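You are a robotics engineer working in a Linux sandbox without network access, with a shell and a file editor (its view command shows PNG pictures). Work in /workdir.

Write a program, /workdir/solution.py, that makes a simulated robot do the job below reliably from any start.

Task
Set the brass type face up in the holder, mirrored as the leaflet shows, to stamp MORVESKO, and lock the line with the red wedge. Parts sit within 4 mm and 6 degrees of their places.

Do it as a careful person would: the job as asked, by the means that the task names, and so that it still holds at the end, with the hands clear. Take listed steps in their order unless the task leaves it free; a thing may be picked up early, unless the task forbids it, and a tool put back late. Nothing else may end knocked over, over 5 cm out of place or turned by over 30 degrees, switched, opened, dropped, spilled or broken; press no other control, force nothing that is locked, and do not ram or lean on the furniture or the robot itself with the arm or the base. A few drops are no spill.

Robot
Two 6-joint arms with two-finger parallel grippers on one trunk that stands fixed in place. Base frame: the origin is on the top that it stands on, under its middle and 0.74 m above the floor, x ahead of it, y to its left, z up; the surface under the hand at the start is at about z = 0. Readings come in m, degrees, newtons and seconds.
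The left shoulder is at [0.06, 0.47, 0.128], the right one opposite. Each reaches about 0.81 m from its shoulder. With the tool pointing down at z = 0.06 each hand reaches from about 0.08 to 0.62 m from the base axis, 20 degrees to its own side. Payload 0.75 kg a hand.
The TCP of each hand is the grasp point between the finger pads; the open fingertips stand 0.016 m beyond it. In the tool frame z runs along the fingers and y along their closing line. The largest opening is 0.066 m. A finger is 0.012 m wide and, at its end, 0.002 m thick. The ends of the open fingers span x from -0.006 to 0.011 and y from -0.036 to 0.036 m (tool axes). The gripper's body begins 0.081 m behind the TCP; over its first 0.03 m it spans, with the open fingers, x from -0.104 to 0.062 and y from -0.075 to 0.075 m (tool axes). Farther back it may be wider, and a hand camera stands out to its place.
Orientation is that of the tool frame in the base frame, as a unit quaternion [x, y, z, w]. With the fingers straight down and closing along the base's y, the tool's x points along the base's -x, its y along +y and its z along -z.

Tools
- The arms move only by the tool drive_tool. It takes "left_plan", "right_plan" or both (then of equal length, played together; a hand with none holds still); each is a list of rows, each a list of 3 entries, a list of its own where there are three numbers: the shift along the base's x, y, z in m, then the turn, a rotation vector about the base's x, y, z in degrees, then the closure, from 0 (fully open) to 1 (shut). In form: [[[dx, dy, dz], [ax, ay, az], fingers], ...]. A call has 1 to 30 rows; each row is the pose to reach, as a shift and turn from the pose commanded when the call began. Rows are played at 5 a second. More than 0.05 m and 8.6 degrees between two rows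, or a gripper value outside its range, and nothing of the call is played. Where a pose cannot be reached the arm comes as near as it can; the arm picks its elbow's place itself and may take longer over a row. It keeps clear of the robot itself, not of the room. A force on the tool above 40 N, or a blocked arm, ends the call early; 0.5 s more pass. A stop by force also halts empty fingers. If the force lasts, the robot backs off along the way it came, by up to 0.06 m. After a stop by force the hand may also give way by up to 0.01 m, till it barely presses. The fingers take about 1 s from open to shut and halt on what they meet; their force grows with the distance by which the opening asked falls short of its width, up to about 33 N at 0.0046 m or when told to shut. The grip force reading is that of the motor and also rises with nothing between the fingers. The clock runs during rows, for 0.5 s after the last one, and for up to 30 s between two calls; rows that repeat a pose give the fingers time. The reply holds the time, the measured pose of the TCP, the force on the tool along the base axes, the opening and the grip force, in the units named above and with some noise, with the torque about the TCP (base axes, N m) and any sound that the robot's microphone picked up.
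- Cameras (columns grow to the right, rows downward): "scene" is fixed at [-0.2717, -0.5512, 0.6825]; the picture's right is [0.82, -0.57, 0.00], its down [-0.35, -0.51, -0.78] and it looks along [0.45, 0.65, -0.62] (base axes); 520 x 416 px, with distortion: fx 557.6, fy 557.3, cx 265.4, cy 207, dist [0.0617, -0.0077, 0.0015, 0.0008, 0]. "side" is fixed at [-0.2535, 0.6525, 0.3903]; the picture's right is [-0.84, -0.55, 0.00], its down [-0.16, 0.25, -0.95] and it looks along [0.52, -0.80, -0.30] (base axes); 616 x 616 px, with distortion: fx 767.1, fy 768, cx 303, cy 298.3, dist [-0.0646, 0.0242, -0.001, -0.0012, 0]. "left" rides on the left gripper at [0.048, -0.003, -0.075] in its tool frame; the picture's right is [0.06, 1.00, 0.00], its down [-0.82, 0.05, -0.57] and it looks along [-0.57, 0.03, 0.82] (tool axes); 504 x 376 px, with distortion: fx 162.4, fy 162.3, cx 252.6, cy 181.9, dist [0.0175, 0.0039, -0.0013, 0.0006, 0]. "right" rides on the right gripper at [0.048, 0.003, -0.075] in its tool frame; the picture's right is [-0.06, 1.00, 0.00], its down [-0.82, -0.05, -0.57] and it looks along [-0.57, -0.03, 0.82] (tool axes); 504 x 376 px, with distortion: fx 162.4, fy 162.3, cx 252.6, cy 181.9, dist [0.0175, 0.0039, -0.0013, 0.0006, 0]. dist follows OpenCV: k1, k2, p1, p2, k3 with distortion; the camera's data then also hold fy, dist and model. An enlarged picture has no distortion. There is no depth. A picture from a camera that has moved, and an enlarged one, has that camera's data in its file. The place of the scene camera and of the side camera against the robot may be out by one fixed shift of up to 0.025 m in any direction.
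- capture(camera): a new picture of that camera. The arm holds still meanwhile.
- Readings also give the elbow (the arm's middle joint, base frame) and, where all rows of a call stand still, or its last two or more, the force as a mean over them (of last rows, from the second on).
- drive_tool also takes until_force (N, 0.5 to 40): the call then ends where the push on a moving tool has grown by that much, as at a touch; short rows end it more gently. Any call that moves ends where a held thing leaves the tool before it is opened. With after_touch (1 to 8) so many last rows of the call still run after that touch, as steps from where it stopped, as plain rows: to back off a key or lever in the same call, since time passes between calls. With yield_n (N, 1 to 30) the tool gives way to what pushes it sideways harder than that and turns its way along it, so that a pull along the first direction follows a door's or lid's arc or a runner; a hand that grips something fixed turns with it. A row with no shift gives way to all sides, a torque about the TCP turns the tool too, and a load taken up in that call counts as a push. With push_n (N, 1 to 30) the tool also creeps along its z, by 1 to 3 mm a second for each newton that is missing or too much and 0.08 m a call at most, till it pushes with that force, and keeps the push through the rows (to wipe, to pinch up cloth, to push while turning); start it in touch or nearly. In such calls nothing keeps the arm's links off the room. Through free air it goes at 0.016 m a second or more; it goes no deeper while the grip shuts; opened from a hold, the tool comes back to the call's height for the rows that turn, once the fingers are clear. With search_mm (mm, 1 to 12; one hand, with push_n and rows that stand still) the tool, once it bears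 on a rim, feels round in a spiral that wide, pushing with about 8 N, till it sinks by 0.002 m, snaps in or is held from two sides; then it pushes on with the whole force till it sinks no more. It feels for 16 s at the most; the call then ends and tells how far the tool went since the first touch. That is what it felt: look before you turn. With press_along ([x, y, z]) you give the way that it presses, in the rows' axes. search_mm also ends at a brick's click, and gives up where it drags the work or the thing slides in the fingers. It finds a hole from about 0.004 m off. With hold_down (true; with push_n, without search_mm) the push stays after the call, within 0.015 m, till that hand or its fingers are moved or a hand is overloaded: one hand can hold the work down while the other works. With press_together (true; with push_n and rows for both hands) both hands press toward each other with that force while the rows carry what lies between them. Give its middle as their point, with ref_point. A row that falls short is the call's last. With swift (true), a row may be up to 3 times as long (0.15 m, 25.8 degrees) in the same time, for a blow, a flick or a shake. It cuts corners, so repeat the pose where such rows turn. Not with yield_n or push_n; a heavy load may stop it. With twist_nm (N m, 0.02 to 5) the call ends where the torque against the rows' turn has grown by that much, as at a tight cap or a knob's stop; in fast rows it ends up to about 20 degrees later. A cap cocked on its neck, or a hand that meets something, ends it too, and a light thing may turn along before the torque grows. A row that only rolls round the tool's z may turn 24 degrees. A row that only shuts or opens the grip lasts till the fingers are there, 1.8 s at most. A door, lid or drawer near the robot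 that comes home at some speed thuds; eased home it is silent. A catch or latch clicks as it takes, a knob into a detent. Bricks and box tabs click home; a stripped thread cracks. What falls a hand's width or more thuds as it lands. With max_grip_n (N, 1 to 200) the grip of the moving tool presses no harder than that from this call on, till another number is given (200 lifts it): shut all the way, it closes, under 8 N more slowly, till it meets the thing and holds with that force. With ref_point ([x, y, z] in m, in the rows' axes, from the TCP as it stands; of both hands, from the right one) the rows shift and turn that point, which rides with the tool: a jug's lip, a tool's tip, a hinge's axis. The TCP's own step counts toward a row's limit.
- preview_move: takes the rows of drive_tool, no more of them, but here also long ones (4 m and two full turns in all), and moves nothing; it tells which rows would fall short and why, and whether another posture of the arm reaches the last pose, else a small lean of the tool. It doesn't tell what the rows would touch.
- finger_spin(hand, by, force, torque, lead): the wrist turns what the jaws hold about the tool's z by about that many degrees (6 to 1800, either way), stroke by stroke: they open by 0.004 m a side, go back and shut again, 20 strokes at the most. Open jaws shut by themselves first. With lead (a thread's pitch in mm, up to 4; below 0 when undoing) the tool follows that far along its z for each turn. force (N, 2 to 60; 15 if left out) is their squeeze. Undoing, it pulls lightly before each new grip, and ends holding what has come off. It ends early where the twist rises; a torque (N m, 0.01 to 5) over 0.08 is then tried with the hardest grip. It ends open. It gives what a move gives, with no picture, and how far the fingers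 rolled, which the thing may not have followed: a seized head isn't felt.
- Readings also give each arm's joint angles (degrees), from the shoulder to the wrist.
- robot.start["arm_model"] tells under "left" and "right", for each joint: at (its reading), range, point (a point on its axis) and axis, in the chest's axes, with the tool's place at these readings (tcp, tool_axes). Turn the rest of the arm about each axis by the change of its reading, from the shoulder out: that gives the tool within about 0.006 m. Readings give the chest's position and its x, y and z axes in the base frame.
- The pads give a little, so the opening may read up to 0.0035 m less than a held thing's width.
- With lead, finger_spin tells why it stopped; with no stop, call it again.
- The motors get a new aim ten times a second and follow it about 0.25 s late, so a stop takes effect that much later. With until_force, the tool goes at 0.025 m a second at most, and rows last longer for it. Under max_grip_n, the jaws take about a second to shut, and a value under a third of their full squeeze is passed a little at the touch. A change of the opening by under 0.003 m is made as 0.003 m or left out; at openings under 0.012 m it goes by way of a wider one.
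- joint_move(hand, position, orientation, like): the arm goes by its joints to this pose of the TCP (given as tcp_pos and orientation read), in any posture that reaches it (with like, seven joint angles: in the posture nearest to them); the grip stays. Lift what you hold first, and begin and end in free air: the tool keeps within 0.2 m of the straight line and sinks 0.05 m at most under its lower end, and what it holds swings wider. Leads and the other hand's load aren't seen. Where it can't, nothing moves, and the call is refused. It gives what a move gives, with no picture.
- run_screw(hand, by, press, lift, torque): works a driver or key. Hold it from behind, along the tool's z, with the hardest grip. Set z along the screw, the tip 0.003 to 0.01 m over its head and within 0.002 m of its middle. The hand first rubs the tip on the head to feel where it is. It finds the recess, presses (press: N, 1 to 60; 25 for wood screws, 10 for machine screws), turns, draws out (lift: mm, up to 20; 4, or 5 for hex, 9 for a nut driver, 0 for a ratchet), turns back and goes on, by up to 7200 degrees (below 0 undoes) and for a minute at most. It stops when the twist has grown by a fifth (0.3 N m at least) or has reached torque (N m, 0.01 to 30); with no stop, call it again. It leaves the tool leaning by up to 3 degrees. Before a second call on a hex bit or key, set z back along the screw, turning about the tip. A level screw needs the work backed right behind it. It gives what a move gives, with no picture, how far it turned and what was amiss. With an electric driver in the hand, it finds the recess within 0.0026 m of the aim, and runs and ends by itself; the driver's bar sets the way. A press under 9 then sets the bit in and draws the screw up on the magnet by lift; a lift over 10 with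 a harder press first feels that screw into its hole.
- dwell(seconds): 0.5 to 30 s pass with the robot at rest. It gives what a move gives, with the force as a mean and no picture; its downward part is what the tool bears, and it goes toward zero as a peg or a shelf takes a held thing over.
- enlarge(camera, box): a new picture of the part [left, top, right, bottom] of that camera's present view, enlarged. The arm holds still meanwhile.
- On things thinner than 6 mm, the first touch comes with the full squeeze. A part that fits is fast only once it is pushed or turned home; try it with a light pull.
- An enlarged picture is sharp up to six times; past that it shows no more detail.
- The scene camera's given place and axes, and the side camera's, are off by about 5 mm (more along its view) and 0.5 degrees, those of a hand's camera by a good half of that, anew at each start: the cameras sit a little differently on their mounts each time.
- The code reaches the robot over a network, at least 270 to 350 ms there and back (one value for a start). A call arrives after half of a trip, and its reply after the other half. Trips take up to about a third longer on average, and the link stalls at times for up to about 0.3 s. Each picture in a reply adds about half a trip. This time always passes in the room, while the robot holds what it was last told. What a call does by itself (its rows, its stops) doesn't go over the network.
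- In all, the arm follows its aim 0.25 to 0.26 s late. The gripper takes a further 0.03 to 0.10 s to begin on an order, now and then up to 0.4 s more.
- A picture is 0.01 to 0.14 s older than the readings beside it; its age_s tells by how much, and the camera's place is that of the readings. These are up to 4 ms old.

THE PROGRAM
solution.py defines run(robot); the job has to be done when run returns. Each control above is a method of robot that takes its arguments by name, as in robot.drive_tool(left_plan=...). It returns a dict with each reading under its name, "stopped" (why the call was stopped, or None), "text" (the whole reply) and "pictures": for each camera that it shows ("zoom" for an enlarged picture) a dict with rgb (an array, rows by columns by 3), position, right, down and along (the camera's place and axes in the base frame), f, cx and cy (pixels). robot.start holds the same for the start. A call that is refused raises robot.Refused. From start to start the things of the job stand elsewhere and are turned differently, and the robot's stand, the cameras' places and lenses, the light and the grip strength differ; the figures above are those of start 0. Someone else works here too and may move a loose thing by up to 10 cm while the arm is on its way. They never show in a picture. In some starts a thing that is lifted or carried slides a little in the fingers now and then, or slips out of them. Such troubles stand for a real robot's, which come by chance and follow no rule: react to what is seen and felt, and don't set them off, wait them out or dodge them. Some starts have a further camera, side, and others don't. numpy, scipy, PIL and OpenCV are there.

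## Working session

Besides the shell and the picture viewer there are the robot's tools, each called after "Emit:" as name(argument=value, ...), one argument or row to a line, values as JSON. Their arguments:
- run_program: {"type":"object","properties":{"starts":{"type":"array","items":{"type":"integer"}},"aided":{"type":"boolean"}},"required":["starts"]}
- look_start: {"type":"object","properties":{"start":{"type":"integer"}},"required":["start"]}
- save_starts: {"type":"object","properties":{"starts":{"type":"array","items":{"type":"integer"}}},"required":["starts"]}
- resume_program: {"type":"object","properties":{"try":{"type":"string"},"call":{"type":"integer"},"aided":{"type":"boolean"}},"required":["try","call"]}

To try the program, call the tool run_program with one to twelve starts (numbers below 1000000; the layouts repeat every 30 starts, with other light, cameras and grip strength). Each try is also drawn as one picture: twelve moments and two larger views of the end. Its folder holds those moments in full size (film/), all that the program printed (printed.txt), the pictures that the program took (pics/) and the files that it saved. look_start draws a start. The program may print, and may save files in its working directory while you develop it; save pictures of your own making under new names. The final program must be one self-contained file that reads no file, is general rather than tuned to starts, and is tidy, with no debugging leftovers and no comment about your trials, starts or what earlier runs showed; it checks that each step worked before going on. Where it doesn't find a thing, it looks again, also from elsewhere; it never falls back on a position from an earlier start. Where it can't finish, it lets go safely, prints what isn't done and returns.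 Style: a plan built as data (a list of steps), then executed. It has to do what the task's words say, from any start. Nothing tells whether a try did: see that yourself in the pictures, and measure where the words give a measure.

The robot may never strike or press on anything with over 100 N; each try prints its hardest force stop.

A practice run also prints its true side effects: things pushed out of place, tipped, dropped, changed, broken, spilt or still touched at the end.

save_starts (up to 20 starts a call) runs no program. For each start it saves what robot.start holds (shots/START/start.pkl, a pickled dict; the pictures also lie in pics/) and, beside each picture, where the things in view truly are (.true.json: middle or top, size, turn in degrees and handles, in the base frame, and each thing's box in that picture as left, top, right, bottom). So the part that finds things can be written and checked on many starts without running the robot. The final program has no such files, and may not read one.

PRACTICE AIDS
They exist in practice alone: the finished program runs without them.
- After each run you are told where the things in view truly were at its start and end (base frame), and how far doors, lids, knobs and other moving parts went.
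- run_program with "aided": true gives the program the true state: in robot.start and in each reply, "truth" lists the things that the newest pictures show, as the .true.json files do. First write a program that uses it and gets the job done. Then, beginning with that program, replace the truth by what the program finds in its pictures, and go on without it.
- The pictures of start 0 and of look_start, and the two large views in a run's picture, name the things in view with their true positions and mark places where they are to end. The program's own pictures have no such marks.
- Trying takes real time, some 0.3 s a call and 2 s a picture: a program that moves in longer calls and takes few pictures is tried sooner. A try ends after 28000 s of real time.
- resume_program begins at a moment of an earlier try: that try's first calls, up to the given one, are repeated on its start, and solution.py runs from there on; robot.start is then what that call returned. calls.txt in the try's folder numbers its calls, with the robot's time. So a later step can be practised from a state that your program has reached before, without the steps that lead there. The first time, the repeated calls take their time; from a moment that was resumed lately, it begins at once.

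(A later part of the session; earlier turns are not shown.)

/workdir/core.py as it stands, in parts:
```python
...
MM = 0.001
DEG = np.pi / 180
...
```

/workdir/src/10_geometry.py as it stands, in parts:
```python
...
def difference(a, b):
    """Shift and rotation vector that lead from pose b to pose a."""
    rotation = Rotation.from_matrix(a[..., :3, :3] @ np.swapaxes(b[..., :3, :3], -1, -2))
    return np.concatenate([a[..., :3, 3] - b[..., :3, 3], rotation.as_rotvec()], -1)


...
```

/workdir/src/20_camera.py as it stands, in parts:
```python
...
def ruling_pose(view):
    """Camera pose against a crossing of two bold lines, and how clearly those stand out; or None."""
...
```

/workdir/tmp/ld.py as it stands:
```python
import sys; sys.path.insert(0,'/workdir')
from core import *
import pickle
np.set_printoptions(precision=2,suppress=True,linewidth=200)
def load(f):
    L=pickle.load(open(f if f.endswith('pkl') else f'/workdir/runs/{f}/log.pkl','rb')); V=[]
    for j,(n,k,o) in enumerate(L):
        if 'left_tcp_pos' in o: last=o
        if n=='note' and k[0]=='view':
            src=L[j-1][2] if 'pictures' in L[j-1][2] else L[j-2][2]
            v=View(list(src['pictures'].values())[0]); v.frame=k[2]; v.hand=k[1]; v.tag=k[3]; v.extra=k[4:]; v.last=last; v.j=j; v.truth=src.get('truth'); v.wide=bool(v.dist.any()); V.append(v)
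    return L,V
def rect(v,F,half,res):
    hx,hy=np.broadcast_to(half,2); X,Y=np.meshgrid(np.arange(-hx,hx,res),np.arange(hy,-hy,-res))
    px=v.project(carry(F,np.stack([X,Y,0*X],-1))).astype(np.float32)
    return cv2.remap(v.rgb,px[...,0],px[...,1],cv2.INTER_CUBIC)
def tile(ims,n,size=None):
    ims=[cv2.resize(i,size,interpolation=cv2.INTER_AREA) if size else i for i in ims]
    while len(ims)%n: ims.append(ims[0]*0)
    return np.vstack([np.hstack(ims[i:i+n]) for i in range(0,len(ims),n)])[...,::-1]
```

View /workdir/tmp/a.png

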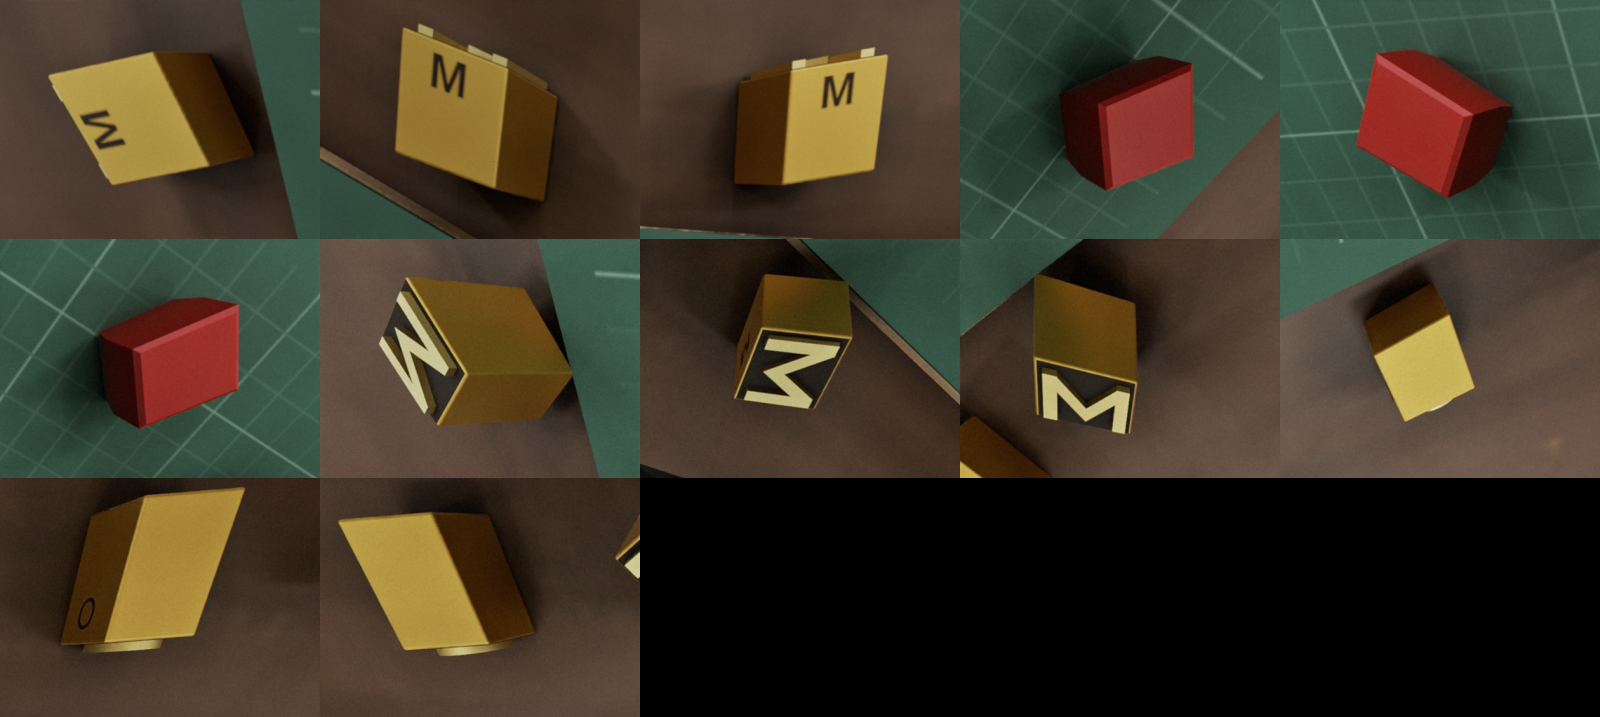

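View /workdir/tmp/b.png

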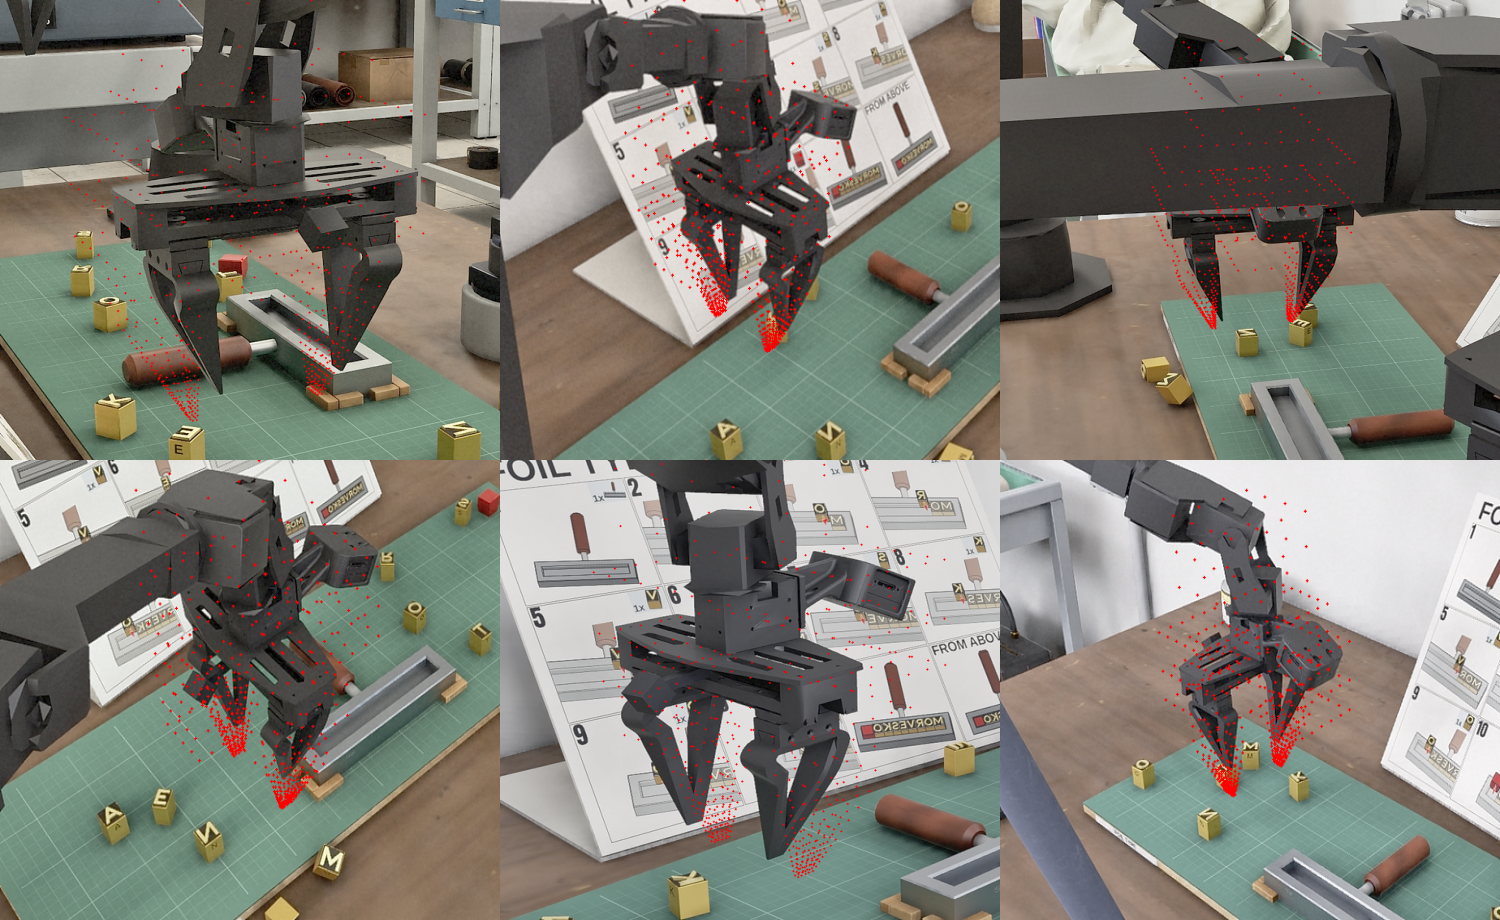

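```bash
cd /workdir/tmp && python - <<'EOF'
from ld import *
ims=[]
for f in ('011_start18','011_start1','011_start12'):
  L,V=load(f)
  for v in V:
    if not v.wide: continue
    v.rgb=v.rgb*v.extra[2].astype(np.float32)
    r=ruling_pose(v)
    if r: d=difference(r[0],v.frame); d[:2]=(d[:2]+[0.046,0.012]+0.025)%0.05-0.025; print(f,v.hand,v.tag[0],v.extra[0],round(r[1],2),d[:3]/MM,d[3:]/DEG)
    else: print(f,v.tag[0],None)
    if f=='011_start18': ims.append(v.rgb.clip(0,255).astype(np.uint8))
cv2.imwrite('a.png',tile(ims,4,(400,298)))
EOF
```

```text
011_start18 left survey True 1.59 [ 0.13 -0.06  0.11] [ 0.02  0.04 -0.  ]
011_start18 left survey True 2.17 [0.   0.01 0.  ] [-0.  0. -0.]
011_start18 left survey True 1.69 [ 0.   -0.06  0.  ] [0.02 0.   0.  ]
011_start18 left survey True 1.62 [-0.    0.01 -0.  ] [-0. -0. -0.]
011_start18 left wide True 2.25 [ 0.    0.01 -0.  ] [-0.  0.  0.]
011_start18 left wide False 2.68 [-0.76 -3.72 -1.06] [-0.47 -0.15 -0.08]
011_start18 left wide False 2.58 [-2.5  -4.56  1.29] [-0.78  0.3  -0.03]
011_start18 left wide False 2.66 [-3.43 -4.65 -0.71] [-0.39 -0.16  0.01]
011_start18 wide None
011_start18 wide None
011_start1 left survey True 1.7 [0.04 0.01 0.02] [ 0.    0.01 -0.  ]
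011_start1 left survey True 1.6 [-0. -0.  0.] [ 0. -0. -0.]
011_start1 left survey True 2.38 [-0. -0.  0.] [ 0. -0.  0.]
011_start1 left survey True 2.13 [ 0.    0.01 -0.  ] [-0.  0. -0.]
011_start1 left wide True 2.48 [-0.  0. -0.] [-0. -0.  0.]
011_start1 left wide True 2.04 [-0.   -0.01 -0.  ] [ 0. -0. -0.]
011_start1 left wide True 1.93 [-0.  0.  0.] [-0. -0.  0.]
011_start1 right survey True 1.88 [-0.06  0.08  0.04] [-0.02 -0.02  0.  ]
011_start1 right survey True 2.05 [ 0.01 -0.01 -0.  ] [ 0.  0. -0.]
011_start1 right survey True 1.8 [0. 0. 0.] [-0.  0.  0.]
011_start1 right survey True 2.0 [-0. -0. -0.] [ 0. -0. -0.]
011_start1 right wide True 2.16 [ 0. -0. -0.] [ 0.  0. -0.]
011_start1 right wide True 1.76 [-0.  0. -0.] [-0. -0. -0.]
011_start1 right wide True 1.97 [-0. -0. -0.] [ 0. -0. -0.]
011_start12 left survey True 1.58 [ 0.03  0.04 -0.09] [-0.02  0.   -0.01]
011_start12 left survey True 1.9 [ 0.  0. -0.] [-0.  0. -0.]
011_start12 left survey True 2.43 [-0. -0. -0.] [ 0. -0.  0.]
011_start12 left survey True 1.97 [-0.    0.01  0.  ] [-0. -0. -0.]
011_start12 right survey True 1.75 [ 0.   -0.06 -0.04] [ 0.02 -0.    0.  ]
011_start12 right survey True 1.89 [ 0.01 -0.01  0.  ] [ 0.  0. -0.]
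011_start12 right survey True 1.57 [-0. -0.  0.] [ 0. -0.  0.]
011_start12 right survey True 2.18 [0. 0. 0.] [-0.  0.  0.]
011_start12 right wide True 2.19 [-0.01  0.    0.  ] [-0. -0.  0.]
011_start12 right wide True 2.23 [-0. -0.  0.] [ 0. -0.  0.]
011_start12 right wide True 2.39 [0.   0.01 0.01] [-0. -0.  0.]
```

View /workdir/tmp/a.png

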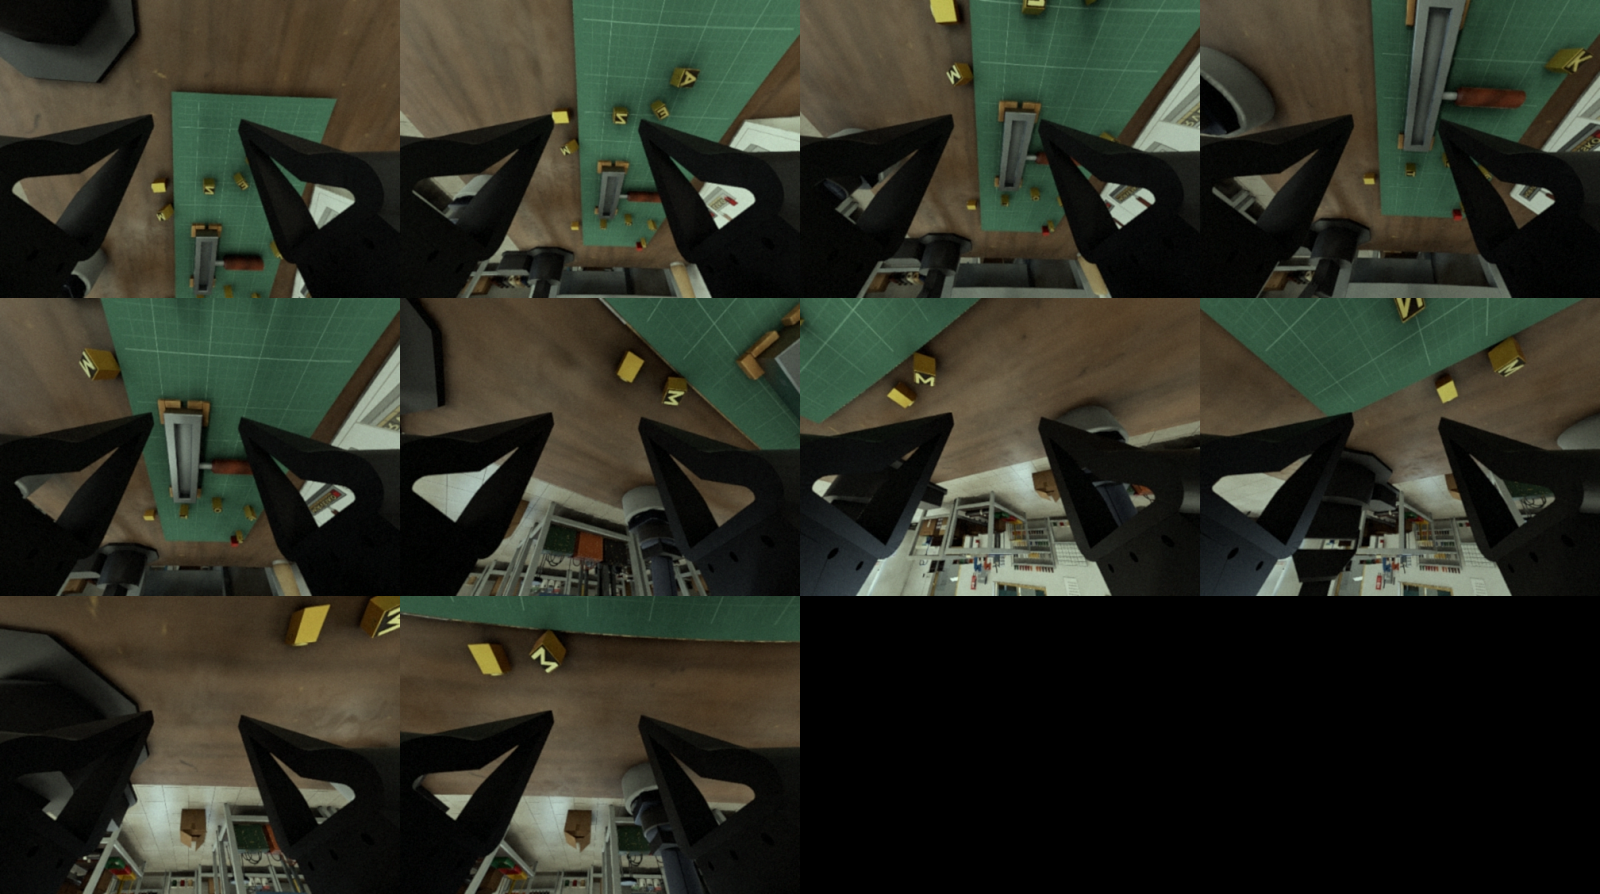

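```bash
cd /workdir/tmp && sed -i 's/v.wide=bool(v.dist.any()); V.append(v)/v.wide=bool(v.dist.any()); V.append(v)\n            if len(k)>6: v.rgb=v.rgb*np.float32(k[6]); v.eye=k[5]; v.opening=k[7]; v.tip=v.frame@inv(v.eye)/; s/def tile(ims,n,size=None):/def u8(a): return np.clip(a,0,255).astype(np.uint8)\ndef tile(ims,n,size=None):\n    ims=[u8(i) for i in ims]/' ld.py && python - <<'EOF'
from ld import *
ims=[]
for f,idx in (('011_start18',[2]),('011_start1',[2]),('011_start12',[3])):
  L,V=load(f); Wd=[v for v in V if v.wide]; Z=[v for v in V if v.tag[0]=='piece']
  for v in [Wd[i] for i in idx]+[Z[1],Z[-1]][:1+(f=='011_start12')]:
    r,g,b=cv2.split(cv2.GaussianBlur(v.rgb,(0,0),0.8)+6)
    Y=np.log(g/b); Rr=np.log(r/g)
    ims+=[v.rgb,cv2.applyColorMap(u8(Y*200),cv2.COLORMAP_TURBO)[...,::-1],cv2.applyColorMap(u8((Rr+0.6)*130),cv2.COLORMAP_TURBO)[...,::-1]]
cv2.imwrite('a.png',tile(ims,6,(320,239)))
EOF
```

```text
(no output)
```

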